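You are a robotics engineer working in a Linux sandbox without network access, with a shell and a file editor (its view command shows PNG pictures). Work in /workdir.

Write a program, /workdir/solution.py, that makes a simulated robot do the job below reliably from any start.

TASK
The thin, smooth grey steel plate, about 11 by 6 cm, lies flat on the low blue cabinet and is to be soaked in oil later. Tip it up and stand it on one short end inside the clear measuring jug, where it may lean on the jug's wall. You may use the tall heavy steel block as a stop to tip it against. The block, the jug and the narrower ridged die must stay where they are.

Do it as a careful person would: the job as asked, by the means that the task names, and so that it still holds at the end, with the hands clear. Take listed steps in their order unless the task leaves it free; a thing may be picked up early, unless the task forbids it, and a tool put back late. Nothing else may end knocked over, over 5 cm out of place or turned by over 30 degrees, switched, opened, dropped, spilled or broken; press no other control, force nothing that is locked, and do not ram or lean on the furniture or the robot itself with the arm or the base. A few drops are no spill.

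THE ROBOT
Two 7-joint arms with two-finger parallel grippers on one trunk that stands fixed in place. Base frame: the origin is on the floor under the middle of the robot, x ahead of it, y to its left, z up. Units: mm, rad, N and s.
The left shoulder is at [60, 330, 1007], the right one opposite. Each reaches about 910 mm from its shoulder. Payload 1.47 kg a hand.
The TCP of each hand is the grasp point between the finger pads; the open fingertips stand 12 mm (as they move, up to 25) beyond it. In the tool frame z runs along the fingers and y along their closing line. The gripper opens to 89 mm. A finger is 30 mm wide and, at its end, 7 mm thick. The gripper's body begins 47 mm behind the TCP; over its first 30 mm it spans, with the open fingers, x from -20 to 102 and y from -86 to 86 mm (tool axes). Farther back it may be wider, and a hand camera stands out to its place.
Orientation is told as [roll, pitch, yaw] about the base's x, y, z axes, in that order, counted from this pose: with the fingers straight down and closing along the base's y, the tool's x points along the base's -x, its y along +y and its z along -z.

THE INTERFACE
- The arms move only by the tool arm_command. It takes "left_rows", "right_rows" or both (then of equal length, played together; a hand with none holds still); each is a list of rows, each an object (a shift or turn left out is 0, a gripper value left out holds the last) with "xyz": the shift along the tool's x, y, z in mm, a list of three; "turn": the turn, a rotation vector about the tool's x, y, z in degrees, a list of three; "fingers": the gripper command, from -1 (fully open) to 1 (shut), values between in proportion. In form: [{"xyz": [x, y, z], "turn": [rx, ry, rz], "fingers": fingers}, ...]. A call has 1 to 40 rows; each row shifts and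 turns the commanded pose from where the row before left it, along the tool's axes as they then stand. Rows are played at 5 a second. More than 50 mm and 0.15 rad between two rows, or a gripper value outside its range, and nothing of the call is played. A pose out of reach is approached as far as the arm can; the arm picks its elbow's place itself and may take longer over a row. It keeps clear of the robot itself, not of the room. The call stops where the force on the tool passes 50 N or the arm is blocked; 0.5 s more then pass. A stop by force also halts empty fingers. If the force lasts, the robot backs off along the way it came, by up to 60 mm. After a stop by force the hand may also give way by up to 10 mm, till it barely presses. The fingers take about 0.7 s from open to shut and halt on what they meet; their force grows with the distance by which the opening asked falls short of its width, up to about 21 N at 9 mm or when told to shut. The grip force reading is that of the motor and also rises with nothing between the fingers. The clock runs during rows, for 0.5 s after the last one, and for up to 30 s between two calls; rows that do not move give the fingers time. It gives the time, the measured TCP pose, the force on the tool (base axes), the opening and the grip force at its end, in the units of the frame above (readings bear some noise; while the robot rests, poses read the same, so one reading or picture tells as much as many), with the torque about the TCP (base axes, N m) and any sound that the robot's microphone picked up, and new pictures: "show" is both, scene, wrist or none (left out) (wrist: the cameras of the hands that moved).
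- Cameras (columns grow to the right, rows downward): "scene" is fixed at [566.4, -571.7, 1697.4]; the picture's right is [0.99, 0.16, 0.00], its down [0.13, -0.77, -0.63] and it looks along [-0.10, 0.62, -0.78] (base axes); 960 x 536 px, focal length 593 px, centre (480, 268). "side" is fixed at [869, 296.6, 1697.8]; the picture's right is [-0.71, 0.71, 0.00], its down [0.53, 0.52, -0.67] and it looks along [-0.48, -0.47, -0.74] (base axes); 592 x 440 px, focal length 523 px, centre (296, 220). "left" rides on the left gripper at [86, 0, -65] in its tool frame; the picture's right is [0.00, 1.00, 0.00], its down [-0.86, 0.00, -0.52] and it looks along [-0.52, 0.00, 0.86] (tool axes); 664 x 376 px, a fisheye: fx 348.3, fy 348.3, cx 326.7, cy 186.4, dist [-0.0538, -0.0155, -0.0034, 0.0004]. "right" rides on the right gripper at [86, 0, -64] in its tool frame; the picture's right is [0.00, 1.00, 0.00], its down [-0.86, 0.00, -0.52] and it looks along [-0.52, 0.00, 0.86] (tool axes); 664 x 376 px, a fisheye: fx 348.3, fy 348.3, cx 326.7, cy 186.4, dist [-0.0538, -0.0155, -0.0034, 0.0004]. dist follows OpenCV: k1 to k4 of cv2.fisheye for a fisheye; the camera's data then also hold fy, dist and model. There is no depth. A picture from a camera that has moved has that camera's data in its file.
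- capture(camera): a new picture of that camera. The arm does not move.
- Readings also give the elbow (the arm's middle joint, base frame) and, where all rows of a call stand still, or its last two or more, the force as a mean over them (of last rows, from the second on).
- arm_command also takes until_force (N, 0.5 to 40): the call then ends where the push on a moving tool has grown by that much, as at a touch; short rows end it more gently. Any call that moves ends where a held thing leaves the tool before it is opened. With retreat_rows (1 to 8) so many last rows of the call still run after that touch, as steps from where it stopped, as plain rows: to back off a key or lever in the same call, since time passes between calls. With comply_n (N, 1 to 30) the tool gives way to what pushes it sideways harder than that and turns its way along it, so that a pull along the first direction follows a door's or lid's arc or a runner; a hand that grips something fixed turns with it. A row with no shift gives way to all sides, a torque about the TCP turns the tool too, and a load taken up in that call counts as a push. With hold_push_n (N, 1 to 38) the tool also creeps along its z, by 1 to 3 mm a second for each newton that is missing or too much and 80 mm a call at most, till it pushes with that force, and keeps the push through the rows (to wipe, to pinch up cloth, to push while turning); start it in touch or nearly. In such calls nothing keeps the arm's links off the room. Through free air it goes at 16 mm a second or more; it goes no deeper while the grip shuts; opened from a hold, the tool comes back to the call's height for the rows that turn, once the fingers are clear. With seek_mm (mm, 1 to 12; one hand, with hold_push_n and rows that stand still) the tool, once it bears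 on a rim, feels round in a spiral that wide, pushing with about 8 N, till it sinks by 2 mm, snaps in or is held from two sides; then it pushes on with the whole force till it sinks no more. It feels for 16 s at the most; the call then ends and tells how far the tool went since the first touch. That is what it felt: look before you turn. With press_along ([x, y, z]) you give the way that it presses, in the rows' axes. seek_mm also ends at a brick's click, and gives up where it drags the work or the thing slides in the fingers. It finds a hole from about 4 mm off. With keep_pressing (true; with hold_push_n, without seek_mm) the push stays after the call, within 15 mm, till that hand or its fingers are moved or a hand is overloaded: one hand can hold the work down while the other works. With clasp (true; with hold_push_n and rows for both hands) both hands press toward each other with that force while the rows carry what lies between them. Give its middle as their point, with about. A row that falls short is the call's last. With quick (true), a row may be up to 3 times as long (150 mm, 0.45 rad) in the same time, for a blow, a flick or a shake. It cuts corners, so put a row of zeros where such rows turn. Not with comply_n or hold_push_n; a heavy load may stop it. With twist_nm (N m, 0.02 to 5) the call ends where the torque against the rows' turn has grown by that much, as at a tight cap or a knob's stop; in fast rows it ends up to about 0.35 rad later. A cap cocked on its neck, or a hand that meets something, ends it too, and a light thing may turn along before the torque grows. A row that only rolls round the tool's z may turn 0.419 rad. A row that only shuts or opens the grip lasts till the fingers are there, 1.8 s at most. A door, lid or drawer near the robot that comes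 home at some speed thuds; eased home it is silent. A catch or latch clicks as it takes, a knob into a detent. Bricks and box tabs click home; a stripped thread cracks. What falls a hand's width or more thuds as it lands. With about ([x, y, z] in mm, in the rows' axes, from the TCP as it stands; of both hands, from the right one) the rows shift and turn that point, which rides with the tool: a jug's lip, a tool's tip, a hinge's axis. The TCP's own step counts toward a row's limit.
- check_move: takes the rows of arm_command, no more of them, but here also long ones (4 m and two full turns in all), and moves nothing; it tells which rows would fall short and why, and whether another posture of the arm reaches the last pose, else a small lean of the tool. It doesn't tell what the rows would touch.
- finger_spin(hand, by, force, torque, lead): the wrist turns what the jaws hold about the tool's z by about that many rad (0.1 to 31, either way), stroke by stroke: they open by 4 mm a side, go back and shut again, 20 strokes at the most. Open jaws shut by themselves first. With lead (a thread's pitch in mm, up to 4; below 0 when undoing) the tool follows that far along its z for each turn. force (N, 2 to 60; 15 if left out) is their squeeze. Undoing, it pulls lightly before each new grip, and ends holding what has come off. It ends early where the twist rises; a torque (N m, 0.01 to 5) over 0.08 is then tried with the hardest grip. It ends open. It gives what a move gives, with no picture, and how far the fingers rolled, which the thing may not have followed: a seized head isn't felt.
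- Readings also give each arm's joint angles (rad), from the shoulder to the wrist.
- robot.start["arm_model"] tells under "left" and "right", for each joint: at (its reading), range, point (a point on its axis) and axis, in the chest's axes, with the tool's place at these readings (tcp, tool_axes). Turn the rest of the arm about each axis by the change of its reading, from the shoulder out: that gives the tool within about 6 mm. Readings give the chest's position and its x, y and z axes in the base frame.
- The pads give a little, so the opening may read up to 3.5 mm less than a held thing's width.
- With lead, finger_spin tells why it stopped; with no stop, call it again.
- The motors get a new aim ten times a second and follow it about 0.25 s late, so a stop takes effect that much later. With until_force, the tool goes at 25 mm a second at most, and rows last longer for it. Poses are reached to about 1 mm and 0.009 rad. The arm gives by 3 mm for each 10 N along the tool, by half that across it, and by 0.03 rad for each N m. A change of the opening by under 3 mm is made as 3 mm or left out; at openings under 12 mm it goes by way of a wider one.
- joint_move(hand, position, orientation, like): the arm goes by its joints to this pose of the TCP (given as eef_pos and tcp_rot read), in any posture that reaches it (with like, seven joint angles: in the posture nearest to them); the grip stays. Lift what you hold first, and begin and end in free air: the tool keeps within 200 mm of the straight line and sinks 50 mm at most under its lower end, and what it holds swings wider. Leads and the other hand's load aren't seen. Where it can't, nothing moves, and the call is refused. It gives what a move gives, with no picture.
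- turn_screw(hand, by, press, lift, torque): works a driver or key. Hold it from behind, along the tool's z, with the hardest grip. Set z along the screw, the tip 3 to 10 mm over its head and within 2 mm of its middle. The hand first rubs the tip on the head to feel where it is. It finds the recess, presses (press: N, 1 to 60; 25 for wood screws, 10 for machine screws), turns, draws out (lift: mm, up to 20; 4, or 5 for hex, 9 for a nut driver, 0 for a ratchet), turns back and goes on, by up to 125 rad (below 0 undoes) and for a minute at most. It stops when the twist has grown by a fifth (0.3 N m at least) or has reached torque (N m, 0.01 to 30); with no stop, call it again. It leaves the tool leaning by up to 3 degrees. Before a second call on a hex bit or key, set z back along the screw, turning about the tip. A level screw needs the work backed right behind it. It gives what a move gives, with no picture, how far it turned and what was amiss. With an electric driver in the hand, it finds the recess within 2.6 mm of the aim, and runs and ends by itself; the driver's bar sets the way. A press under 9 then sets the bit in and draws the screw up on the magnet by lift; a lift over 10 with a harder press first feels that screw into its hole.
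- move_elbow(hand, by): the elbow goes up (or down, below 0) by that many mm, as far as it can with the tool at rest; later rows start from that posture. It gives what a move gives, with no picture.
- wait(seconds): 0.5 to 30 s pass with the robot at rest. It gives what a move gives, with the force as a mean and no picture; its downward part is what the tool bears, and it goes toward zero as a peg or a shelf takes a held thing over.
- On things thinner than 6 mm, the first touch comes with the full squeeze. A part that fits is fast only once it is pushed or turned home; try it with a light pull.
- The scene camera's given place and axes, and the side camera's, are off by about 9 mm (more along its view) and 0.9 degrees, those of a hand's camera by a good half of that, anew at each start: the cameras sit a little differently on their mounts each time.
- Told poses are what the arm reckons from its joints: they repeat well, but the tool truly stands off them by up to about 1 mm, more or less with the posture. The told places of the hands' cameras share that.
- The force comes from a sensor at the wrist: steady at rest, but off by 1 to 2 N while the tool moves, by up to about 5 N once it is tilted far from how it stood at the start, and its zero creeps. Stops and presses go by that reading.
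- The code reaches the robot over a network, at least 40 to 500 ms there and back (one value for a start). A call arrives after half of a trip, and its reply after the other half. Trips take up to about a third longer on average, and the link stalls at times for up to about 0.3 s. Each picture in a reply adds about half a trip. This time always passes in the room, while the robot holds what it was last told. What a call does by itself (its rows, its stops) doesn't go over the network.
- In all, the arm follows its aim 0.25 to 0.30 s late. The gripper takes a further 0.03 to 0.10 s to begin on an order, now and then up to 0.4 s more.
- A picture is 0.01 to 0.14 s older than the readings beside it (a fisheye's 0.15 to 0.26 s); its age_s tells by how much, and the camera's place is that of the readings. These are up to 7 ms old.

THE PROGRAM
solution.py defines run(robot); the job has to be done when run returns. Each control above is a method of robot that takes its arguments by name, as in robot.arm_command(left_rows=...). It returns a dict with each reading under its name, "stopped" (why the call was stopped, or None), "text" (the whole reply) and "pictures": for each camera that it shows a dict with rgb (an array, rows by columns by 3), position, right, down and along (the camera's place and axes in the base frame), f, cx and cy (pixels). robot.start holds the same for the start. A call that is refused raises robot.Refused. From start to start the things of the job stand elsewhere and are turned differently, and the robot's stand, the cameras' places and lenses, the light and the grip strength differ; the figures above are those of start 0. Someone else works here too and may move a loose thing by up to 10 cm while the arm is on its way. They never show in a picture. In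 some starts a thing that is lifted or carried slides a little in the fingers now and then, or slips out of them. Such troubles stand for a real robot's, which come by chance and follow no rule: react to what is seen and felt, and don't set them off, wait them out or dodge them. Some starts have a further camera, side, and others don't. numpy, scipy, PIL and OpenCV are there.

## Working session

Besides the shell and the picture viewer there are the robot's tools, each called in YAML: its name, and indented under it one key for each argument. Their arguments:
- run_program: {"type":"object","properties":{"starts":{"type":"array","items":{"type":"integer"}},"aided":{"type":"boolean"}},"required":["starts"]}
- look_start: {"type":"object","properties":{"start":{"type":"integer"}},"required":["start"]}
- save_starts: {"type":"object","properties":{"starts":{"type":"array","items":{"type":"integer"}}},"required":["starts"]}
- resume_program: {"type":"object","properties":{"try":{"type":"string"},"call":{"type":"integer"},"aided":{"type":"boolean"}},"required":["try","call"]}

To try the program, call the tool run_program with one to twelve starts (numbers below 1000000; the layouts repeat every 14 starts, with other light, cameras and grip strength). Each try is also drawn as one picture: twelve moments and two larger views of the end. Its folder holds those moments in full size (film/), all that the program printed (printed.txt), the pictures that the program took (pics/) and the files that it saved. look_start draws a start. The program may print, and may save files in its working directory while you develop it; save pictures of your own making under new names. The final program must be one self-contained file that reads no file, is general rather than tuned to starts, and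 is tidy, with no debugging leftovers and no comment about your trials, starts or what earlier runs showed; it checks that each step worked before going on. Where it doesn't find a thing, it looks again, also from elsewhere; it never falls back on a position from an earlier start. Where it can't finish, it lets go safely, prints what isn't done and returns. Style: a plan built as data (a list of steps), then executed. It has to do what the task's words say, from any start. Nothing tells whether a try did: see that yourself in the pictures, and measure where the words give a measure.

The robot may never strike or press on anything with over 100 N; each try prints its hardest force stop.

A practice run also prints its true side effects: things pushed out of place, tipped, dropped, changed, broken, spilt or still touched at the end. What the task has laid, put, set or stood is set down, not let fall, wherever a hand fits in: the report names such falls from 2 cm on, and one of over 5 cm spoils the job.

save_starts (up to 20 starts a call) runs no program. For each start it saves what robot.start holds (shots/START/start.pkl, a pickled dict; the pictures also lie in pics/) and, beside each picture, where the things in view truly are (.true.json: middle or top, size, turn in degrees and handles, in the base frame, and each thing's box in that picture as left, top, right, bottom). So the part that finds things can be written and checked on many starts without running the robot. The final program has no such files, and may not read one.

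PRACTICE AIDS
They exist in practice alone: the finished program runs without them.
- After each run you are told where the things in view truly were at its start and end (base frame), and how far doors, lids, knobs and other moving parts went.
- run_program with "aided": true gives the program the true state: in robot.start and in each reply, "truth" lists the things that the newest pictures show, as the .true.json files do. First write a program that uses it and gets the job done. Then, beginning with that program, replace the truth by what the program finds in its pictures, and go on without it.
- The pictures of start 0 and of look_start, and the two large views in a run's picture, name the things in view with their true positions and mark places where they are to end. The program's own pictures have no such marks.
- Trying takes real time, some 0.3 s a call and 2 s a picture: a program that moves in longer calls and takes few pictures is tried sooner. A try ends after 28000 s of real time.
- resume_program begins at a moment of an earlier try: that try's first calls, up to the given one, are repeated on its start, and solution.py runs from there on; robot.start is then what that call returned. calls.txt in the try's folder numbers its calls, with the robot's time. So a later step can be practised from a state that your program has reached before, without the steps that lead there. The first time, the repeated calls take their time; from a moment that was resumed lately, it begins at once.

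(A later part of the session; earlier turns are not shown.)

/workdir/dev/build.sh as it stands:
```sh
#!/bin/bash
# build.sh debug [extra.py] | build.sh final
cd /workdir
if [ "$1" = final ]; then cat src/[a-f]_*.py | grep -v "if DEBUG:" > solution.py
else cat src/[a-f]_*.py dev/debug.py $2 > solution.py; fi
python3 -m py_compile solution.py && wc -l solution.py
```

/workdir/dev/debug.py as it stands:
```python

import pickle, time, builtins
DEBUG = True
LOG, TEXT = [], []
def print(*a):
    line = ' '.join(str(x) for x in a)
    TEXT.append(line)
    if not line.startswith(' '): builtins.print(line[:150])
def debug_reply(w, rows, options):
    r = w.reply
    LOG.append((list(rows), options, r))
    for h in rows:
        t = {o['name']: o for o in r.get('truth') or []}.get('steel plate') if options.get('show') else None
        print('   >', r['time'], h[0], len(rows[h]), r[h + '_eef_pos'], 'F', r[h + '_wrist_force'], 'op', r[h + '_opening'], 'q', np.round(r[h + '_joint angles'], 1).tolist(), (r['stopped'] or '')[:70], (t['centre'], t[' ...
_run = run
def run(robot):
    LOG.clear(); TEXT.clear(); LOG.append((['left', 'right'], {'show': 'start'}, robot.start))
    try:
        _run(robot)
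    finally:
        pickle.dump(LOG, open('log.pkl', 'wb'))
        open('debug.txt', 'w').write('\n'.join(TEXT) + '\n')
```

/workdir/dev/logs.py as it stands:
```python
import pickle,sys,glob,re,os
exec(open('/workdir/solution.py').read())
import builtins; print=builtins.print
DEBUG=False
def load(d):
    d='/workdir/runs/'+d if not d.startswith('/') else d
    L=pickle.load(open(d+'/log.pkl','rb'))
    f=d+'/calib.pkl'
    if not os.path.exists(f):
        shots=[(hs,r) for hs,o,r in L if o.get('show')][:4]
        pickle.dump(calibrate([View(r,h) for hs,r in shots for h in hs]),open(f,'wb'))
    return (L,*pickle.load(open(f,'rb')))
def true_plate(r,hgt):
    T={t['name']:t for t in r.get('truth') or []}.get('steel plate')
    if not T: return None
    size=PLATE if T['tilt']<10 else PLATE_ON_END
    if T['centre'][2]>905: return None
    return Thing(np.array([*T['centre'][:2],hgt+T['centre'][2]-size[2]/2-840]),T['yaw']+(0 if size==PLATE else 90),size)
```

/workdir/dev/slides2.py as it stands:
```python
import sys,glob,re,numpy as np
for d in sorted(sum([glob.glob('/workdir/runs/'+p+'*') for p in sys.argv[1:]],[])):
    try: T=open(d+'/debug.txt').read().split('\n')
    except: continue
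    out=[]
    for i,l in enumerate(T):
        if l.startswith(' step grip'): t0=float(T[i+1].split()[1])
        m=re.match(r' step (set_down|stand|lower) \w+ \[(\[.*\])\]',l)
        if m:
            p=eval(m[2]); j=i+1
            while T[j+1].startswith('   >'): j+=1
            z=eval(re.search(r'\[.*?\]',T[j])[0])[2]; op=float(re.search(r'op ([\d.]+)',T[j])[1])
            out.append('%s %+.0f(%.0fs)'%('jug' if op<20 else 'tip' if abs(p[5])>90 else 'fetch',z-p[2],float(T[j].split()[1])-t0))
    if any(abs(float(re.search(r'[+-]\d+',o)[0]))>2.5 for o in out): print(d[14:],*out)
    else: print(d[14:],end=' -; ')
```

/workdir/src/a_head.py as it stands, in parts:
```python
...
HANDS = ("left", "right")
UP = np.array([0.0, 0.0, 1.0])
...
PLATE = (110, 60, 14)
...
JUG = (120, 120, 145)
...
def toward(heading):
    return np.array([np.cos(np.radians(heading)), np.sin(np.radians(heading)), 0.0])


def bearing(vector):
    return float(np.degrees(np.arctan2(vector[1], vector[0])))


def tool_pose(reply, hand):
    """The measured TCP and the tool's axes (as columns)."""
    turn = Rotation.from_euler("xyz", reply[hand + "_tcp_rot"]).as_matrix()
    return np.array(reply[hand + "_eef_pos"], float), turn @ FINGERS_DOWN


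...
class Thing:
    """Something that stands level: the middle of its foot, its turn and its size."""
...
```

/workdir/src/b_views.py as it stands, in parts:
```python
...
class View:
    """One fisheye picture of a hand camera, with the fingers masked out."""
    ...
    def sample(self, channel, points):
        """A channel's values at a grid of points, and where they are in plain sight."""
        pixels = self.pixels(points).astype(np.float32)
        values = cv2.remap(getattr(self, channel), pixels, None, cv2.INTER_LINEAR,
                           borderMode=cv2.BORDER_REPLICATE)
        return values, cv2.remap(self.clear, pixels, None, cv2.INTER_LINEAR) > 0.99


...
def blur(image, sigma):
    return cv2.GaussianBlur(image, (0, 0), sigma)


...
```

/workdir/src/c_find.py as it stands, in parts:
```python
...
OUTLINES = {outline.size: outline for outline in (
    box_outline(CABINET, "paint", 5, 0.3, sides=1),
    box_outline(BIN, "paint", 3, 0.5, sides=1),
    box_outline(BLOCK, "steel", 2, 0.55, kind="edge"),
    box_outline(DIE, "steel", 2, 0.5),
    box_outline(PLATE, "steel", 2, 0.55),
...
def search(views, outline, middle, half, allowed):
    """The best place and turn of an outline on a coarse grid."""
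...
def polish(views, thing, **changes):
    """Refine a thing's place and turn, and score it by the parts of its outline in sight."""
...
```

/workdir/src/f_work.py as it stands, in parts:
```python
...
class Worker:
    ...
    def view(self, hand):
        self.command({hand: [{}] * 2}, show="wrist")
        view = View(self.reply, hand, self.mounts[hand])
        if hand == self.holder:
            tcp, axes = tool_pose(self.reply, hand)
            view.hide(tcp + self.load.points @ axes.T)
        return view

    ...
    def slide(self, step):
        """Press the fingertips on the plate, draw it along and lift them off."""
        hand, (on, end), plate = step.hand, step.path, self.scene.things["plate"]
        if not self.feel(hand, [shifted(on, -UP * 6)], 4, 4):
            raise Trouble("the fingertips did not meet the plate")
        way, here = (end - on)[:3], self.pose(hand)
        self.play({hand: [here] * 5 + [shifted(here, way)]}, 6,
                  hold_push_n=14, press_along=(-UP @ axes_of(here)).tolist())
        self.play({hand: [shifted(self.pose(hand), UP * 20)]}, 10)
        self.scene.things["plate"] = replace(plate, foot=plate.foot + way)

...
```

```bash
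cd /workdir && sed -i 's/shifted(self.pose(hand), UP \* 20)/shifted(self.pose(hand), UP * 30)/' src/f_work.py; sed -n 20,27p runs/012_start41/calls.txt | cut -c1-160; python3 - <<'E'
import pickle
L=pickle.load(open('/workdir/runs/015_start6/log.pkl','rb'))
print([(r['time'],t['centre'][:2],t['yaw']) for _,_,r in L for t in r.get('truth') or [] if t['name']=='oil jug'])
E
cat > dev/x_resume.py <<'E'
_run2 = _run
def _run(robot):
    if 'arm_model' not in robot.start:
        robot.start['arm_model'] = {h: {'point': [np.array([60, s * 330, 0.0])]} for h, s in zip(HANDS, (1, -1))}
    _run2(robot)
E
dev/build.sh debug dev/x_resume.py
```

```text
20 54.3 s arm_command
21 57.8 s arm_command
22 59.0 s arm_command
23 62.6 s arm_command
24 63.9 s arm_command
25 66.5 s arm_command
26 67.8 s arm_command
27 73.2 s joint_move
[(0.0, [683.0, 75.0], -113.0), (3.4, [683.0, 75.0], -113.0), (6.6, [683.0, 75.0], -113.0), (10.1, [683.0, 75.0], -113.0), (11.2, [683.0, 75.0], -113.0), (14.7, [683.0, 75.0], -113.0), (16.0, [683.0, 75.0], -113.0), (18.4, [683.0, 75.0], -113.0), (19.6, [683.0, 75.0], -113.0), (27.7, [683.0, 75.0], -113.0), (30.0, [683.0, 75.0], -113.0), (34.5, [683.0, 75.0], -113.0), (35.8, [683.0, 75.0], -113.0), (37.5, [683.0, 75.0], -113.0), (39.3, [683.0, 75.0], -113.0), (41.2, [683.0, 75.0], -113.0), (42.6, [683.0, 75.0], -113.0), (46.0, [683.0, 75.0], -113.0), (47.6, [683.0, 75.0], -113.0), (49.4, [683.0, 75.0], -113.0), (50.8, [683.0, 75.0], -113.0), (52.0, [683.0, 75.0], -113.0), (55.7, [683.0, 75.0], -113.0), (56.9, [683.0, 75.0], -113.0), (58.7, [683.0, 75.0], -113.0), (61.9, [683.0, 75.0], -113.0), (63.1, [683.0, 75.0], -113.0), (65.3, [683.0, 75.0], -113.0), (67.3, [683.0, 75.0], -113.0), (71.8, [683.0, 75.0], -113.0), (75.1, [683.0, 75.0], -113.0), (76.3, [683.0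, 75.0], -113.0), (77.5, [683.0, 75.0], -113.0), (79.3, [683.0, 75.0], -113.0), (81.9, [683.0, 75.0], -113.0), (83.0, [683.0, 75.0], -113.0), (85.1, [683.0, 75.0], -113.0), (86.3, [683.0, 75.0], -113.0), (88.1, [683.0, 75.0], -113.0), (91.3, [683.0, 75.0], -113.0), (92.5, [683.0, 75.0], -113.0), (94.8, [683.0, 75.0], -113.0), (96.8, [683.0, 75.0], -113.0), (103.7, [683.0, 75.0], -113.0), (105.2, [683.0, 75.0], -113.0), (108.7, [683.0, 75.0], -113.0), (110.0, [683.0, 75.0], -113.0), (111.2, [683.0, 75.0], -113.0), (113.2, [683.0, 75.0], -113.0), (115.1, [683.0, 75.0], -113.0), (116.3, [683.0, 75.0], -113.0), (117.5, [683.0, 75.0], -113.0), (119.6, [683.0, 75.0], -113.0), (121.5, [683.0, 75.0], -113.0), (126.0, [683.0, 75.0], -113.0), (130.2, [683.0, 75.0], -113.0), (134.6, [683.0, 75.0], -113.0), (135.8, [683.0, 75.0], -113.0), (137.8, [683.0, 75.0], -113.0), (139.0, [683.0, 75.0], -113.0), (140.7, [683.0, 75.0], -113.0), (143.9, [683.0, 75.0], -113.0), (145.1, [683.0, 75.0], -113.0), (146.8, [683.0, 75.0], -113.0), (148.8, [683.0, 75.0], -113.0), (152.9, [683.0, 75.0], -113.0), (154.1, [683.0, 75.0], -113.0), (157.9, [683.0, 75.0], -113.0), (159.9, [683.0, 75.0], -113.0), (162.9, [683.0, 74.0], -113.0), (164.2, [683.0, 74.0], -113.0), (165.4, [683.0, 74.0], -113.0), (167.6, [683.0, 74.0], -113.0), (168.8, [683.0, 74.0], -113.0), (170.4, [683.0, 74.0], -113.0)]
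1245 solution.py
```

resume_program:
  try: "012_start41"
  call: 26
  aided: true

```text
start 41: the program ran to its end; ended at 177 s after 46 calls; force stops 0; side effects: none; picture: runs/016_start41/film.png
truly, at the start (base frame, mm): steel plate middle [759.0, -106.0, 847.0], turned 58.0 degrees; oil jug middle [738.0, 132.0, 912.0], turned 35.0 degrees; steel block middle [520.0, 220.0, 900.0], turned 0.0 degrees
truly, at the end (base frame, mm): steel plate middle [736.0, 136.0, 899.0], turned -108.0 degrees; oil jug middle [751.0, 146.0, 912.0], turned 29.0 degrees; steel block middle [520.0, 220.0, 900.0], turned 0.0 degrees; rolling die middle [550.0, -169.0, 851.0], turned -3.0 degrees
truly, parts that move: roller cabinet dies drawer slides from 0 (shut) to 360 (open) mm: 0 at the start, 0 to 0 on the way, 0 at the end; roller cabinet keys drawer slides from 0 (shut) to 360 (open) mm: 0 at the start, 0 to 0 on the way, 0 at the end
Planning anew: the plate is 5 mm from where it was taken to be.
The plate stands in the jug.
```

```bash
cd /workdir && dev/build.sh debug
```

```text
1240 solution.py
```

run_program:
  starts: [46,47,48,49,50,51,52,53,54,55,56,57]
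  aided: true

```text
start 46: the program ran to its end; ended at 106 s after 45 calls; force stops 0; side effects: none; picture: runs/017_start46/film.png
truly, at the start (base frame, mm): steel plate middle [739.0, -94.0, 847.0], turned 176.0 degrees; oil jug middle [765.0, 171.0, 912.0], turned -152.0 degrees; steel block middle [570.0, 220.0, 900.0], turned 0.0 degrees
truly, at the end (base frame, mm): steel plate middle [778.0, 177.0, 899.0], turned -118.0 degrees; oil jug middle [765.0, 171.0, 912.0], turned -152.0 degrees; steel block middle [570.0, 220.0, 900.0], turned 0.0 degrees; rolling die middle [600.0, -146.0, 851.0], turned -3.0 degrees
The plate stands in the jug.

start 47: the program ran to its end; ended at 117 s after 60 calls; force stops 0; side effects: none; picture: runs/017_start47/film.png
truly, at the start (base frame, mm): steel plate middle [709.0, -130.0, 847.0], turned 170.0 degrees; oil jug middle [487.0, 0.0, 912.0], turned 179.0 degrees; rolling die middle [550.0, -175.0, 851.0], turned -3.0 degrees; steel block middle [520.0, 170.0, 900.0], turned 0.0 degrees
truly, at the end (base frame, mm): steel plate middle [501.0, -2.0, 899.0], turned -149.0 degrees; oil jug middle [487.0, 0.0, 912.0], turned 179.0 degrees; steel block middle [520.0, 170.0, 900.0], turned 0.0 degrees; rolling die middle [550.0, -175.0, 851.0], turned -3.0 degrees
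truly, parts that move: roller cabinet dies drawer slides from 0 (shut) to 360 (open) mm: 0 at the start, 0 to 0 on the way, 0 at the end
Planning anew: the plate is 3 mm from where it was taken to be.
The plate stands in the jug.

start 48: the program ran to its end; ended at 176 s after 80 calls; force stops 0; side effects: none; picture: runs/017_start48/film.png
truly, at the start (base frame, mm): steel plate middle [769.0, -151.0, 847.0], turned 125.0 degrees; oil jug middle [683.0, 75.0, 912.0], turned -113.0 degrees
truly, at the end (base frame, mm): steel plate middle [688.0, 88.0, 899.0], turned -127.0 degrees; oil jug middle [683.0, 75.0, 912.0], turned -113.0 degrees; steel block middle [520.0, 170.0, 900.0], turned 0.0 degrees
truly, parts that move: roller cabinet dies drawer slides from 0 (shut) to 360 (open) mm: 0 at the start, 0 to 0 on the way, 0 at the end
Looking again: the plate is not in sight where it was left.
The plate stands in the jug.

start 49: the program ran to its end; ended at 116 s after 46 calls; force stops 0; side effects: none; picture: runs/017_start49/film.png
truly, at the start (base frame, mm): steel plate middle [786.0, -143.0, 847.0], turned 46.0 degrees; oil jug middle [746.0, 51.0, 912.0], turned -150.0 degrees; rolling die middle [550.0, -162.0, 851.0], turned -3.0 degrees; steel block middle [520.0, 220.0, 900.0], turned 0.0 degrees
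truly, at the end (base frame, mm): steel plate middle [755.0, 57.0, 899.0], turned 16.0 degrees; oil jug middle [746.0, 51.0, 912.0], turned -150.0 degrees; steel block middle [520.0, 220.0, 900.0], turned 0.0 degrees; rolling die middle [550.0, -162.0, 851.0], turned -3.0 degrees
truly, parts that move: roller cabinet dies drawer slides from 0 (shut) to 360 (open) mm: 0 at the start, 0 to 0 on the way, 0 at the end; roller cabinet keys drawer slides from 0 (shut) to 360 (open) mm: 0 at the start, 0 to 0 on the way, 0 at the end
Planning anew: the plate is 5 mm from where it was taken to be.
The plate stands in the jug.

start 50: the program ran to its end; ended at 110 s after 45 calls; force stops 0; side effects: none; picture: runs/017_start50/film.png
truly, at the start (base frame, mm): steel plate middle [763.0, -149.0, 847.0], turned 72.0 degrees; oil jug middle [679.0, 44.0, 912.0], turned -127.0 degrees; steel block middle [520.0, 220.0, 900.0], turned 0.0 degrees; rolling die middle [550.0, -135.0, 851.0], turned -3.0 degrees
truly, at the end (base frame, mm): steel plate middle [689.0, 54.0, 899.0], turned 89.0 degrees; oil jug middle [679.0, 44.0, 912.0], turned -127.0 degrees; steel block middle [520.0, 220.0, 900.0], turned 0.0 degrees; rolling die middle [550.0, -135.0, 851.0], turned -3.0 degrees
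truly, parts that move: roller cabinet dies drawer slides from 0 (shut) to 360 (open) mm: 0 at the start, 0 to 0 on the way, 0 at the end; roller cabinet keys drawer slides from 0 (shut) to 360 (open) mm: 0 at the start, 0 to 0 on the way, 0 at the end
The plate stands in the jug.

start 51: the program ran to its end; ended at 117 s after 47 calls; force stops 0; side effects: none; picture: runs/017_start51/film.png
truly, at the start (base frame, mm): steel plate middle [701.0, -152.0, 847.0], turned 180.0 degrees; oil jug middle [849.0, 246.0, 912.0], turned 101.0 degrees; steel block middle [520.0, 220.0, 900.0], turned 0.0 degrees; rolling die middle [526.0, -85.0, 851.0], turned -3.0 degrees
truly, at the end (base frame, mm): steel plate middle [849.0, 232.0, 899.0], turned 156.0 degrees; oil jug middle [849.0, 246.0, 912.0], turned 101.0 degrees; steel block middle [520.0, 220.0, 900.0], turned 0.0 degrees
truly, parts that move: roller cabinet dies drawer slides from 0 (shut) to 360 (open) mm: 0 at the start, 0 to 0 on the way, 0 at the end
Planning anew: the plate is 3 mm from where it was taken to be.
The plate stands in the jug.

start 52: the program ran to its end; ended at 96 s after 44 calls; force stops 0; side effects: none; picture: runs/017_start52/film.png
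truly, at the start (base frame, mm): steel plate middle [704.0, -100.0, 847.0], turned 81.0 degrees; oil jug middle [681.0, 156.0, 912.0], turned 8.0 degrees; rolling die middle [550.0, -127.0, 851.0], turned -3.0 degrees; steel block middle [520.0, 270.0, 900.0], turned 0.0 degrees
truly, at the end (base frame, mm): steel plate middle [667.0, 153.0, 899.0], turned 151.0 degrees; oil jug middle [681.0, 156.0, 912.0], turned 8.0 degrees; steel block middle [520.0, 270.0, 900.0], turned 0.0 degrees; rolling die middle [550.0, -127.0, 851.0], turned -3.0 degrees
truly, parts that move: roller cabinet dies drawer slides from 0 (shut) to 360 (open) mm: 0 at the start, 0 to 0 on the way, 0 at the end; roller cabinet keys drawer slides from 0 (shut) to 360 (open) mm: 0 at the start, 0 to 0 on the way, 0 at the end
The plate stands in the jug.

start 53: the program ran to its end; ended at 124 s after 56 calls; force stops 0; side effects: none; picture: runs/017_start53/film.png
truly, at the start (base frame, mm): steel plate middle [680.0, -107.0, 847.0], turned -57.0 degrees; oil jug middle [815.0, 223.0, 912.0], turned 78.0 degrees; rolling die middle [550.0, -172.0, 851.0], turned -3.0 degrees; steel block middle [520.0, 170.0, 900.0], turned 0.0 degrees
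truly, at the end (base frame, mm): steel plate middle [812.0, 209.0, 899.0], turned -99.0 degrees; oil jug middle [815.0, 223.0, 912.0], turned 78.0 degrees; steel block middle [520.0, 170.0, 900.0], turned 0.0 degrees; rolling die middle [550.0, -172.0, 851.0], turned -3.0 degrees
The plate stands in the jug.

start 54: the program ran to its end; ended at 121 s after 57 calls; force stops 0; side effects: none; picture: runs/017_start54/film.png
truly, at the start (base frame, mm): steel plate middle [740.0, -140.0, 847.0], turned -64.0 degrees; oil jug middle [655.0, 244.0, 912.0], turned 96.0 degrees; rolling die middle [490.0, -85.0, 851.0], turned -3.0 degrees
truly, at the end (base frame, mm): steel plate middle [654.0, 228.0, 899.0], turned -16.0 degrees; oil jug middle [655.0, 244.0, 912.0], turned 96.0 degrees; steel block middle [520.0, 220.0, 900.0], turned 0.0 degrees
truly, parts that move: roller cabinet dies drawer slides from 0 (shut) to 360 (open) mm: 0 at the start, 0 to 0 on the way, 0 at the end; roller cabinet keys drawer slides from 0 (shut) to 360 (open) mm: 0 at the start, 0 to 0 on the way, 0 at the end
The plate stands in the jug.

start 55: the program ran to its end; ended at 92 s after 43 calls; force stops 0; side effects: none; picture: runs/017_start55/film.png
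truly, at the start (base frame, mm): steel plate middle [759.0, -106.0, 847.0], turned 58.0 degrees; oil jug middle [738.0, 132.0, 912.0], turned 35.0 degrees; rolling die middle [550.0, -169.0, 851.0], turned -3.0 degrees
truly, at the end (base frame, mm): steel plate middle [726.0, 123.0, 899.0], turned 167.0 degrees; oil jug middle [738.0, 132.0, 912.0], turned 35.0 degrees; steel block middle [520.0, 220.0, 900.0], turned 0.0 degrees; rolling die middle [550.0, -169.0, 851.0], turned -3.0 degrees
truly, parts that move: roller cabinet dies drawer slides from 0 (shut) to 360 (open) mm: 0 at the start, 0 to 0 on the way, 0 at the end
The plate stands in the jug.

start 56: the program ran to its end; ended at 129 s after 55 calls; force stops 0; side effects: none; picture: runs/017_start56/film.png
truly, at the start (base frame, mm): steel plate middle [738.0, -204.0, 847.0], turned -34.0 degrees; oil jug middle [524.0, 32.0, 912.0], turned 167.0 degrees; steel block middle [520.0, 170.0, 900.0], turned 0.0 degrees
truly, at the end (base frame, mm): steel plate middle [538.0, 30.0, 899.0], turned -45.0 degrees; oil jug middle [524.0, 32.0, 912.0], turned 167.0 degrees; steel block middle [520.0, 170.0, 900.0], turned 0.0 degrees; rolling die middle [584.0, -135.0, 851.0], turned -3.0 degrees
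truly, parts that move: roller cabinet dies drawer slides from 0 (shut) to 360 (open) mm: 0 at the start, 0 to 0 on the way, 0 at the end; roller cabinet keys drawer slides from 0 (shut) to 360 (open) mm: 0 at the start, 0 to 0 on the way, 0 at the end
The plate stands in the jug.

start 57: the program ran to its end; ended at 98 s after 47 calls; force stops 0; side effects: none; picture: runs/017_start57/film.png
truly, at the start (base frame, mm): steel plate middle [725.0, -157.0, 847.0], turned -64.0 degrees; oil jug middle [711.0, 256.0, 912.0], turned 168.0 degrees
truly, at the end (base frame, mm): steel plate middle [722.0, 252.0, 899.0], turned 9.0 degrees; oil jug middle [711.0, 256.0, 912.0], turned 168.0 degrees; steel block middle [520.0, 170.0, 900.0], turned 0.0 degrees; rolling die middle [509.0, -135.0, 851.0], turned -3.0 degrees
The plate stands in the jug.
```

run_program:
  starts: [58,59,60,61,62,63,64,65,66,67,68,69]
  aided: true

```text
start 58: the program ran to its end; ended at 96 s after 44 calls; force stops 0; side effects: none; picture: runs/018_start58/film.png
truly, at the start (base frame, mm): steel plate middle [751.0, -94.0, 847.0], turned -112.0 degrees; oil jug middle [820.0, 300.0, 912.0], turned -7.0 degrees; steel block middle [520.0, 220.0, 900.0], turned 0.0 degrees; rolling die middle [609.0, -85.0, 851.0], turned -3.0 degrees
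truly, at the end (base frame, mm): steel plate middle [803.0, 300.0, 899.0], turned -101.0 degrees; oil jug middle [820.0, 300.0, 912.0], turned -7.0 degrees; steel block middle [520.0, 220.0, 900.0], turned 0.0 degrees
truly, parts that move: roller cabinet dies drawer slides from 0 (shut) to 360 (open) mm: 0 at the start, 0 to 0 on the way, 0 at the end; roller cabinet keys drawer slides from 0 (shut) to 360 (open) mm: 0 at the start, 0 to 0 on the way, 0 at the end
The plate stands in the jug.

start 59: the program ran to its end; ended at 130 s after 57 calls; force stops 0; side effects: none; picture: runs/018_start59/film.png
truly, at the start (base frame, mm): steel plate middle [785.0, -155.0, 847.0], turned -20.0 degrees; oil jug middle [563.0, 43.0, 912.0], turned 169.0 degrees; steel block middle [520.0, 220.0, 900.0], turned 0.0 degrees; rolling die middle [550.0, -173.0, 851.0], turned -3.0 degrees
truly, at the end (base frame, mm): steel plate middle [577.0, 41.0, 899.0], turned 107.0 degrees; oil jug middle [563.0, 43.0, 912.0], turned 169.0 degrees; steel block middle [520.0, 220.0, 900.0], turned 0.0 degrees; rolling die middle [550.0, -173.0, 851.0], turned -3.0 degrees
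truly, parts that move: roller cabinet dies drawer slides from 0 (shut) to 360 (open) mm: 0 at the start, 0 to 0 on the way, 0 at the end; roller cabinet keys drawer slides from 0 (shut) to 360 (open) mm: 0 at the start, 0 to 0 on the way, 0 at the end
The plate stands in the jug.

start 60: the program ran to its end; ended at 100 s after 44 calls; force stops 0; side effects: none; picture: runs/018_start60/film.png
truly, at the start (base frame, mm): steel plate middle [739.0, -94.0, 847.0], turned 176.0 degrees; oil jug middle [765.0, 171.0, 912.0], turned -152.0 degrees; steel block middle [570.0, 220.0, 900.0], turned 0.0 degrees
truly, at the end (base frame, mm): steel plate middle [780.0, 176.0, 899.0], turned -62.0 degrees; oil jug middle [765.0, 171.0, 912.0], turned -152.0 degrees; steel block middle [570.0, 220.0, 900.0], turned 0.0 degrees; rolling die middle [600.0, -146.0, 851.0], turned -3.0 degrees
truly, parts that move: roller cabinet dies drawer slides from 0 (shut) to 360 (open) mm: 0 at the start, 0 to 0 on the way, 0 at the end
The plate stands in the jug.

start 61: the program ran to its end; ended at 131 s after 63 calls; force stops 0; side effects: none; picture: runs/018_start61/film.png
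truly, at the start (base frame, mm): steel plate middle [709.0, -130.0, 847.0], turned 170.0 degrees; oil jug middle [487.0, 0.0, 912.0], turned 179.0 degrees; steel block middle [520.0, 170.0, 900.0], turned 0.0 degrees; rolling die middle [550.0, -175.0, 851.0], turned -3.0 degrees
truly, at the end (base frame, mm): steel plate middle [502.0, 0.0, 899.0], turned -175.0 degrees; oil jug middle [487.0, 0.0, 912.0], turned 179.0 degrees; steel block middle [520.0, 170.0, 900.0], turned 0.0 degrees; rolling die middle [550.0, -175.0, 851.0], turned -3.0 degrees
Looking again: the plate is not in sight where it was left.
The plate stands in the jug.

start 62: the program ran to its end; ended at 153 s after 74 calls; force stops 0; side effects: none; picture: runs/018_start62/film.png
truly, at the start (base frame, mm): steel plate middle [769.0, -151.0, 847.0], turned 125.0 degrees; oil jug middle [683.0, 75.0, 912.0], turned -113.0 degrees; rolling die middle [478.0, -135.0, 851.0], turned -3.0 degrees; steel block middle [520.0, 170.0, 900.0], turned 0.0 degrees
truly, at the end (base frame, mm): steel plate middle [690.0, 87.0, 899.0], turned -73.0 degrees; oil jug middle [683.0, 75.0, 912.0], turned -113.0 degrees; steel block middle [520.0, 170.0, 900.0], turned 0.0 degrees
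Planning anew: the plate is 3 mm from where it was taken to be.
The plate stands in the jug.

start 63: the program ran to its end; ended at 108 s after 46 calls; force stops 0; side effects: none; picture: runs/018_start63/film.png
truly, at the start (base frame, mm): steel plate middle [786.0, -143.0, 847.0], turned 46.0 degrees; oil jug middle [746.0, 51.0, 912.0], turned -150.0 degrees; steel block middle [520.0, 220.0, 900.0], turned 0.0 degrees
truly, at the end (base frame, mm): steel plate middle [758.0, 58.0, 899.0], turned 11.0 degrees; oil jug middle [746.0, 51.0, 912.0], turned -150.0 degrees; steel block middle [520.0, 220.0, 900.0], turned 0.0 degrees; rolling die middle [550.0, -162.0, 851.0], turned -3.0 degrees
truly, parts that move: roller cabinet dies drawer slides from 0 (shut) to 360 (open) mm: 0 at the start, 0 to 0 on the way, 0 at the end; roller cabinet keys drawer slides from 0 (shut) to 360 (open) mm: 0 at the start, 0 to 0 on the way, 0 at the end
Planning anew: the plate is 6 mm from where it was taken to be.
The plate stands in the jug.

start 64: the program ran to its end; ended at 111 s after 45 calls; force stops 0; side effects: none; picture: runs/018_start64/film.png
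truly, at the start (base frame, mm): steel plate middle [763.0, -149.0, 847.0], turned 72.0 degrees; oil jug middle [679.0, 44.0, 912.0], turned -127.0 degrees; steel block middle [520.0, 220.0, 900.0], turned 0.0 degrees
truly, at the end (base frame, mm): steel plate middle [687.0, 55.0, 899.0], turned 45.0 degrees; oil jug middle [679.0, 44.0, 912.0], turned -127.0 degrees; steel block middle [520.0, 220.0, 900.0], turned 0.0 degrees; rolling die middle [550.0, -135.0, 851.0], turned -3.0 degrees
truly, parts that move: roller cabinet dies drawer slides from 0 (shut) to 360 (open) mm: 0 at the start, 0 to 0 on the way, 0 at the end; roller cabinet keys drawer slides from 0 (shut) to 360 (open) mm: 0 at the start, 0 to 0 on the way, 0 at the end
The plate stands in the jug.

start 65: the program ran to its end; ended at 125 s after 54 calls; force stops 0; side effects: none; picture: runs/018_start65/film.png
truly, at the start (base frame, mm): steel plate middle [701.0, -152.0, 847.0], turned 180.0 degrees; oil jug middle [849.0, 246.0, 912.0], turned 101.0 degrees
truly, at the end (base frame, mm): steel plate middle [851.0, 232.0, 899.0], turned 155.0 degrees; oil jug middle [849.0, 246.0, 912.0], turned 101.0 degrees; steel block middle [520.0, 220.0, 900.0], turned 0.0 degrees
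truly, parts that move: roller cabinet dies drawer slides from 0 (shut) to 360 (open) mm: 0 at the start, 0 to 0 on the way, 0 at the end
Looking again: the plate is not in sight where it was left.
The plate stands in the jug.

start 66: the program ran to its end; ended at 104 s after 50 calls; force stops 0; side effects: none; picture: runs/018_start66/film.png
truly, at the start (base frame, mm): steel plate middle [704.0, -100.0, 847.0], turned 81.0 degrees; oil jug middle [681.0, 156.0, 912.0], turned 8.0 degrees; rolling die middle [550.0, -127.0, 851.0], turned -3.0 degrees
truly, at the end (base frame, mm): steel plate middle [584.0, 122.0, 899.0], turned -77.0 degrees; oil jug middle [600.0, 124.0, 912.0], turned 8.0 degrees; steel block middle [520.0, 270.0, 900.0], turned 0.0 degrees; rolling die middle [550.0, -127.0, 851.0], turned -3.0 degrees
truly, parts that move: roller cabinet dies drawer slides from 0 (shut) to 360 (open) mm: 0 at the start, 0 to 0 on the way, 0 at the end; roller cabinet keys drawer slides from 0 (shut) to 360 (open) mm: 0 at the start, 0 to 0 on the way, 0 at the end
Planning anew: the plate is 3 mm from where it was taken to be.
Planning anew: the jug is 88 mm from where it was taken to be.
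The plate stands in the jug.

start 67: the program ran to its end; ended at 122 s after 58 calls; force stops 0; side effects: none; picture: runs/018_start67/film.png
truly, at the start (base frame, mm): steel plate middle [680.0, -107.0, 847.0], turned -57.0 degrees; oil jug middle [815.0, 223.0, 912.0], turned 78.0 degrees; steel block middle [520.0, 170.0, 900.0], turned 0.0 degrees; rolling die middle [550.0, -172.0, 851.0], turned -3.0 degrees
truly, at the end (base frame, mm): steel plate middle [810.0, 208.0, 899.0], turned 17.0 degrees; oil jug middle [815.0, 223.0, 912.0], turned 78.0 degrees; steel block middle [520.0, 170.0, 900.0], turned 0.0 degrees; rolling die middle [550.0, -172.0, 851.0], turned -3.0 degrees
The plate stands in the jug.

start 68: the program ran to its end; ended at 133 s after 57 calls; force stops 0; side effects: none; picture: runs/018_start68/film.png
truly, at the start (base frame, mm): steel plate middle [740.0, -140.0, 847.0], turned -64.0 degrees; oil jug middle [655.0, 244.0, 912.0], turned 96.0 degrees; steel block middle [520.0, 220.0, 900.0], turned 0.0 degrees
truly, at the end (base frame, mm): steel plate middle [656.0, 229.0, 899.0], turned -100.0 degrees; oil jug middle [655.0, 244.0, 912.0], turned 96.0 degrees; steel block middle [520.0, 220.0, 900.0], turned 0.0 degrees
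truly, parts that move: roller cabinet dies drawer slides from 0 (shut) to 360 (open) mm: 0 at the start, 0 to 0 on the way, 0 at the end
The plate stands in the jug.

start 69: the program ran to its end; ended at 96 s after 43 calls; force stops 0; side effects: none; picture: runs/018_start69/film.png
truly, at the start (base frame, mm): steel plate middle [759.0, -106.0, 847.0], turned 58.0 degrees; oil jug middle [738.0, 132.0, 912.0], turned 35.0 degrees; steel block middle [520.0, 220.0, 900.0], turned 0.0 degrees; rolling die middle [550.0, -169.0, 851.0], turned -3.0 degrees
truly, at the end (base frame, mm): steel plate middle [726.0, 125.0, 899.0], turned -129.0 degrees; oil jug middle [738.0, 132.0, 912.0], turned 35.0 degrees; steel block middle [520.0, 220.0, 900.0], turned 0.0 degrees; rolling die middle [550.0, -169.0, 851.0], turned -3.0 degrees
truly, parts that move: roller cabinet dies drawer slides from 0 (shut) to 360 (open) mm: 0 at the start, 0 to 0 on the way, 0 at the end
The plate stands in the jug.
```

```bash
cd /workdir && python3 - <<'E'
import pickle
L=pickle.load(open('/workdir/runs/018_start66/log.pkl','rb'))
prev=None
for hs,o,r in L:
    if not o.get('show'): continue
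    for t in r.get('truth') or []:
        if t['name']=='oil jug': print(r['time'],t['centre'][:2],end='; ')
E
echo; grep -B42 -A8 "88 mm" runs/018_start66/debug.txt | cut -c1-130 | grep -v "step look"; grep -h TILT runs/01[78]*/debug.txt | tr -d '\n'; echo;  python3 dev/slides2.py 017 018; grep -h -A30 "not in sight" runs/01[78]*/debug.txt | grep "(60, 14"
```

```text
0.0 [681.0, 156.0]; 10.8 [681.0, 156.0]; 15.2 [681.0, 156.0]; 18.6 [681.0, 156.0]; 31.5 [681.0, 156.0]; 37.3 [681.0, 156.0]; 54.5 [681.0, 156.0]; 69.0 [600.0, 124.0]; 71.9 [600.0, 124.0]; 77.6 [600.0, 124.0]; 86.2 [600.0, 124.0]; 89.5 [600.0, 124.0]; 102.2 [600.0, 124.0]; 
 step let_go right []
   > 55.7 r 1 [650.0, -27.9, 902.0] F [0.6, 0.1, 0.4] op 88.9 q [0.7, 0.4, -0.2, 1.9, 1.0, 0.2, 2.0]   
 step move right [[603, -71, 979, 43, 40, 180]]
   > 57.5 r 5 [602.5, -72.1, 978.1] F [0.5, 0.1, -0.1] op 88.9 q [0.7, 0.1, -0.3, 2.1, 0.8, 0.3, 2.1]   
  check every row is in reach
 step rest right [[660, -400, 1170, 10, 20, 0]]
   > 63.1 r 24 [660.6, -398.4, 1170.5] F [0.0, 0.0, 0.1] op 88.9 q [0.3, 0.2, -0.5, 1.3, 0.3, 1.3, -0.4]   
   > 64.5 r 0 [659.7, -399.5, 1170.1] F [0.2, 0.3, 0.1] op 88.9 q [-0.0, 0.2, -0.1, 1.3, 0.2, 1.3, -0.4]   
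 step move left [[650, 2, 1017, -48, 15, 0]]
   > 67.9 l 13 [649.1, 1.7, 1017.8] F [0.2, 0.1, 0.6] op 50.8 q [0.4, 0.5, 0.2, 1.3, 0.0, 1.1, -0.3]   
   > 69.0 l 2 [649.1, 1.9, 1017.7] F [0.3, 0.1, 0.5] op 50.8 q [0.4, 0.5, 0.2, 1.3, 0.0, 1.1, -0.3]  ([666.0, -12.0, 895.0], -116.
    again (100, 40, 22) [-0.3  0.1  0. ] 0.2 0.94
    again (60, 14, 110) [3.1 1.5 0. ] -1.5 0.87
Planning anew: the plate is 3 mm from where it was taken to be.
  check every row is in reach
 step rest right [[660, -400, 1170, 10, 20, 0]]
 step move left [[653, 4, 1017, -49, 15, 0]]
   > 70.8 l 3 [654.2, 4.0, 1017.8] F [0.3, 0.0, 0.1] op 50.8 q [0.4, 0.5, 0.2, 1.2, 0.0, 1.1, -0.4]   
   > 71.9 l 2 [654.1, 4.0, 1017.9] F [0.3, -0.1, 0.2] op 50.8 q [0.4, 0.5, 0.2, 1.2, 0.0, 1.1, -0.4]  ([666.0, -12.0, 895.0], -116
    again (100, 40, 22) [-0.5  0.1  0. ] 0.2 0.94
    again (60, 14, 110) [0.  0.2 0. ] -0.8 0.83
 step move left [[655, 2, 1008, -49, 15, 0]]
   > 73.4 l 3 [655.1, 1.6, 1008.0] F [0.4, 0.0, 0.4] op 50.8 q [0.4, 0.5, 0.2, 1.3, 0.0, 1.1, -0.4]   
 step creep left [[665, -10, 950, -49, 15, 0]]
   > 76.5 l 7 [665.5, -9.3, 949.0] F [0.3, 0.0, 0.5] op 50.8 q [0.4, 0.6, 0.2, 1.3, -0.0, 1.0, -0.4]   
   > 77.6 l 2 [665.5, -9.2, 949.3] F [0.2, 0.0, 0.4] op 50.8 q [0.4, 0.6, 0.2, 1.3, -0.0, 1.0, -0.4]  ([666.0, -12.0, 895.0], -116
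    again (100, 40, 22) [-0.6 -0.   0. ] 0.3 0.95
    again (60, 14, 110) [-0.6 -1.   0. ] 3.8 0.61
 step grip left []
   > 79.3 l 1 [665.8, -9.8, 949.4] F [1.2, -0.7, 0.7] op 14.1 q [0.4, 0.6, 0.2, 1.3, -0.0, 1.0, -0.4]   
 step lift left [[665, -10, 988, -49, 15, 0]]
   > 81.2 l 6 [665.4, -9.8, 987.3] F [0.3, -0.1, -6.8] op 14.1 q [0.4, 0.6, 0.2, 1.2, -0.0, 1.1, -0.3]   
 step move left [[663, 155, 1123, -16, 15, 0]]
   > 85.2 l 16 [663.7, 155.0, 1123.8] F [0.3, -0.1, -6.7] op 14.1 q [0.3, 0.3, 0.0, 1.2, -0.0, 1.3, 0.0]   
   > 86.2 l 2 [663.7, 154.8, 1123.8] F [0.1, -0.1, -6.9] op 14.1 q [0.3, 0.3, 0.0, 1.2, -0.0, 1.3, 0.0]  ([665.0, 154.0, 1063.0], 
    again (120, 120, 145) [ 2.1 -1.8  0. ] -0.7 0.1
    find (120, 120, 145) [585.3 121.6 840.9] 0.1 0.86
    again (100, 40, 22) [0.2 0.1 0. ] 0.7 0.93
Planning anew: the jug is 88 mm from where it was taken to be.
  check every row is in reach
 step move left [[582, 124, 1122, -22, 15, 0]]
   > 88.4 l 5 [581.8, 123.8, 1121.8] F [0.4, 0.1, -6.8] op 14.1 q [0.3, 0.1, 0.1, 1.6, -0.0, 1.2, 0.0]   
   > 89.5 l 2 [581.9, 123.9, 1121.7] F [0.4, 0.2, -6.8] op 14.1 q [0.3, 0.1, 0.1, 1.6, -0.0, 1.2, 0.0]  ([584.0, 123.0, 1061.0], -
    again (120, 120, 145) [0.5 0.3 0. ] 0.7 0.93
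    again (80, 60, 120) [1.2 1.2 0. ] 1.0 0.95
    again (100, 40, 22) [0.1 0.1 0. ] 0.4 0.94
  TILT 0.8 [0]  TILT 1.5 [0]  TILT 2.9 [0]  TILT 1.2 [0]  TILT 0.8 [0]  TILT 1.7 [1]  TILT 1.2 [0]  TILT 2.4 [0]  TILT 1.6 [1]  TILT 1.2 [0]  TILT 1.9 [0]  TILT 5.1 [1]  TILT 2.7 [0]  TILT 1.6 [0]  TILT 2.0 [0]  TILT 1.6 [0]  TILT 3.1 [1]  TILT 1.7 [1]  TILT 2.9 [0]  TILT 1.5 [0]  TILT 1.6 [0]  TILT -0.7 [0]  TILT 1.2 [1]  TILT 0.8 [0]
017_start46 -; 017_start47 fetch +0(8s) tip +2(13s) jug +8(16s)
017_start48 -; 017_start49 tip +6(15s) jug +5(20s)
017_start50 -; 017_start51 -; 017_start52 tip +3(14s) jug +0(16s)
017_start53 fetch +0(11s) tip -2(14s) jug +3(18s)
017_start54 fetch +1(10s) tip +3(13s) jug +9(16s)
017_start55 -; 017_start56 -; 017_start57 tip +4(13s) tip +1(17s) jug +14(16s)
018_start58 tip -1(14s) jug +12(17s)
018_start59 -; 018_start60 -; 018_start61 -; 018_start62 -; 018_start63 tip +10(14s) jug +1(18s)
018_start64 -; 018_start65 -; 018_start66 tip -0(15s) jug +21(19s)
018_start67 -; 018_start68 -; 018_start69 -;     find (60, 14, 110) [1024.8 -228.3  841.7] 178.7 0.47
    find (60, 14, 110) [688.   87.6 845.7] 158.9 0.61
    find (60, 14, 110) [1022.5 -223.5  840.7] -2.8 0.59
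    find (60, 14, 110) [503.8  -1.6 844.7] 37.0 0.51
    find (60, 14, 110) [1013.5 -204.3  840.6] 178.8 0.46
    find (60, 14, 110) [849.5 230.7 844.6] 173.9 0.58
```

```bash
cd /workdir && cat > dev/t19.py <<'E'
exec(open('/workdir/dev/logs.py').read())
if not os.path.exists('/workdir/dev/tiltcases.pkl'):
    cases=[]
    for d in sorted(sum([glob.glob('/workdir/runs/'+p+'*') for p in ('011','012','015','017','018')],[])):
        if len(pickle.load(open(d+'/log.pkl','rb')))<20: continue
        L,M,hgt=load(d)
        for hs,o,r in L:
            h=hs[0]; T={t['name']:t for t in r.get('truth') or []}.get('steel plate')
            tcp,A=tool_pose(r,h)
            if T and o.get('show') and r[h+'_grip_force']>8 and r[h+'_opening']>50 and A[2,0]<0 and T['centre'][2]<898:
                hd=bearing(A[:,2]); mid=tcp+21*toward(hd); mid[2]=hgt+55
                cases.append((d[14:],{k:v for k,v in r.items() if k!='truth'},h,M[h],mid,hd,90-T['tilt']))
    pickle.dump(cases,open('/workdir/dev/tiltcases.pkl','wb'))
cases=[(n,View(r,h,m),mid,hd,t) for n,r,h,m,mid,hd,t in pickle.load(open('/workdir/dev/tiltcases.pkl','rb'))]
def est(view,middle,heading,top,bot,sig,pw):
    ahead, offsets = toward(heading), np.arange(24, 36, 0.125)
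    spine = np.linspace(middle + UP * top, middle + UP * bot, 60) - ahead * PLATE[2] / 2
    w=0
    for side in (90,-90):
        grid=spine[:, None] + offsets[:, None] * toward(heading + side)
        s=np.gradient(np.gradient(blur(view.sample('grey',grid)[0],sig),axis=1),axis=1); s=np.sign(s)*np.abs(s)**pw
        w=w+offsets[lines[s[np.arange(len(s)), crossed].sum(1).argmax()]]
    upper, lower = (spine[[0, -1]] - view.place) * (PLATE[1] / w)[:, None]
    return np.degrees(np.arctan2((upper - lower) @ ahead, (upper - lower) @ UP))
lines = np.array(list(product(range(96), repeat=2))); crossed = np.linspace(*lines.T, 60, axis=1).round().astype(int)
T=np.array([c[4] for c in cases]); print(len(T))
for (top,bot),sig,pw in product(((-12,-50),(-16,-53),(-6,-50),(0,-52),(-12,-44),(10,-52)),(2,3,4.5),(1/3,1)):
    E=np.array([est(v,mid,hd,top,bot,sig,pw) for _,v,mid,hd,_ in cases])-T
    print(top,bot,sig,round(pw,2),'%.1f±%.1f [%.1f %.1f]'%(E.mean(),E.std(),E.min(),E.max()),end='\n' if pw==1 else ' | ')
E
python3 dev/t19.py
```

```text
55
-12 -50 2 0.33 1.1±1.2 [-3.9 3.9] | -12 -50 2 1 1.3±0.9 [-0.7 3.2]
-12 -50 3 0.33 1.3±1.2 [-3.5 5.0] | -12 -50 3 1 1.4±1.2 [-3.5 5.8]
-12 -50 4.5 0.33 1.7±1.5 [-2.5 5.8] | -12 -50 4.5 1 1.7±1.4 [-2.4 5.8]
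-16 -53 2 0.33 0.9±1.2 [-1.4 4.0] | -16 -53 2 1 1.0±1.2 [-4.8 3.4]
-16 -53 3 0.33 1.1±1.5 [-3.6 5.1] | -16 -53 3 1 1.2±1.2 [-4.0 4.3]
-16 -53 4.5 0.33 1.5±1.6 [-2.8 5.7] | -16 -53 4.5 1 1.6±1.4 [-2.8 5.7]
-6 -50 2 0.33 0.9±1.4 [-3.7 5.7] | -6 -50 2 1 1.0±1.2 [-3.7 5.6]
-6 -50 3 0.33 1.2±1.4 [-2.4 5.7] | -6 -50 3 1 1.3±1.3 [-2.7 5.9]
-6 -50 4.5 0.33 1.6±1.6 [-0.7 7.6] | -6 -50 4.5 1 1.6±1.4 [-0.7 7.6]
0 -52 2 0.33 0.0±1.4 [-5.1 5.1] | 0 -52 2 1 0.1±1.3 [-5.1 5.1]
0 -52 3 0.33 0.2±1.5 [-4.6 6.1] | 0 -52 3 1 0.4±1.6 [-5.1 6.4]
0 -52 4.5 0.33 0.5±1.9 [-4.3 7.3] | 0 -52 4.5 1 0.4±1.7 [-4.3 7.3]
-12 -44 2 0.33 0.9±1.4 [-3.7 5.7] | -12 -44 2 1 1.0±1.0 [-1.6 3.8]
-12 -44 3 0.33 1.1±1.5 [-4.2 6.2] | -12 -44 3 1 1.2±1.3 [-3.7 6.2]
-12 -44 4.5 0.33 1.5±1.5 [-2.4 6.2] | -12 -44 4.5 1 1.6±1.4 [-2.4 6.0]
10 -52 2 0.33 -0.6±1.4 [-4.5 5.3] | 10 -52 2 1 -0.8±1.5 [-5.2 5.6]
10 -52 3 0.33 -0.7±1.5 [-4.8 5.9] | 10 -52 3 1 -0.8±1.7 [-5.2 6.4]
10 -52 4.5 0.33 -0.8±1.8 [-5.5 7.2] | 10 -52 4.5 1 -1.0±1.9 [-6.0 7.2]
```

```bash
cd /workdir && sed -i 's/product(((-12,-50),(-16,-53),(-6,-50),(0,-52),(-12,-44),(10,-52)),(2,3,4.5),(1\/3,1))/product(((-12,-50),(-10,-48),(-12,-52)),(1,1.5,2),(1,))/' dev/t19.py && python3 dev/t19.py; cat > dev/t20.py <<'E'
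exec(open('/workdir/dev/logs.py').read())
from multiprocessing import Pool
def job(d):
    L,M,hgt=load(d); P,N=[],[]
    jug=None
    for hs,o,r in L:
        T={t['name']:t for t in r.get('truth') or []}
        if 'oil jug' in T: t=T['oil jug']; jug=Thing(np.array([*t['centre'][:2],hgt])-14*toward(t['yaw']),t['yaw'],JUG)
        if o.get('show') and len(hs)==1:
            v=View(r,hs[0],M[hs[0]]); s=polish([v],jug).score
            if s: P.append(s)
            top,yaw=search([v],OUTLINES[JUG],jug.top,130,lambda p:np.linalg.norm(p-jug.top,axis=-1)>25)
            N.append(polish([v],Thing(top-UP*145,yaw,JUG)).score)
    return P,N
R=Pool(2).map(job,sorted(glob.glob('/workdir/runs/017*')))
P=np.sort(sum([r[0] for r in R],[])); N=np.sort(sum([r[1] for r in R],[]))
print(len(P),len(N),'pos',P[::2].round(2),'neg top',N[-10:].round(2))
E
OMP_NUM_THREADS=1 python3 dev/t20.py
```

```text
55
-12 -50 1 1 1.2±0.8 [-1.0 3.5]
-12 -50 1.5 1 1.3±0.8 [-0.7 3.1]
-12 -50 2 1 1.3±0.9 [-0.7 3.2]
-10 -48 1 1 1.1±0.8 [-1.0 3.8]
-10 -48 1.5 1 1.1±0.8 [-1.4 3.2]
-10 -48 2 1 1.2±0.9 [-1.0 3.2]
-12 -52 1 1 1.2±0.8 [-1.0 3.6]
-12 -52 1.5 1 1.2±0.8 [-1.0 3.6]
-12 -52 2 1 1.1±1.1 [-3.7 3.0]
24 99 pos [0.84 0.87 0.88 0.9  0.9  0.91 0.92 0.93 0.94 0.95 0.97 0.97] neg top [0.36 0.36 0.37 0.38 0.38 0.39 0.4  0.42 0.42 0.52]
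```

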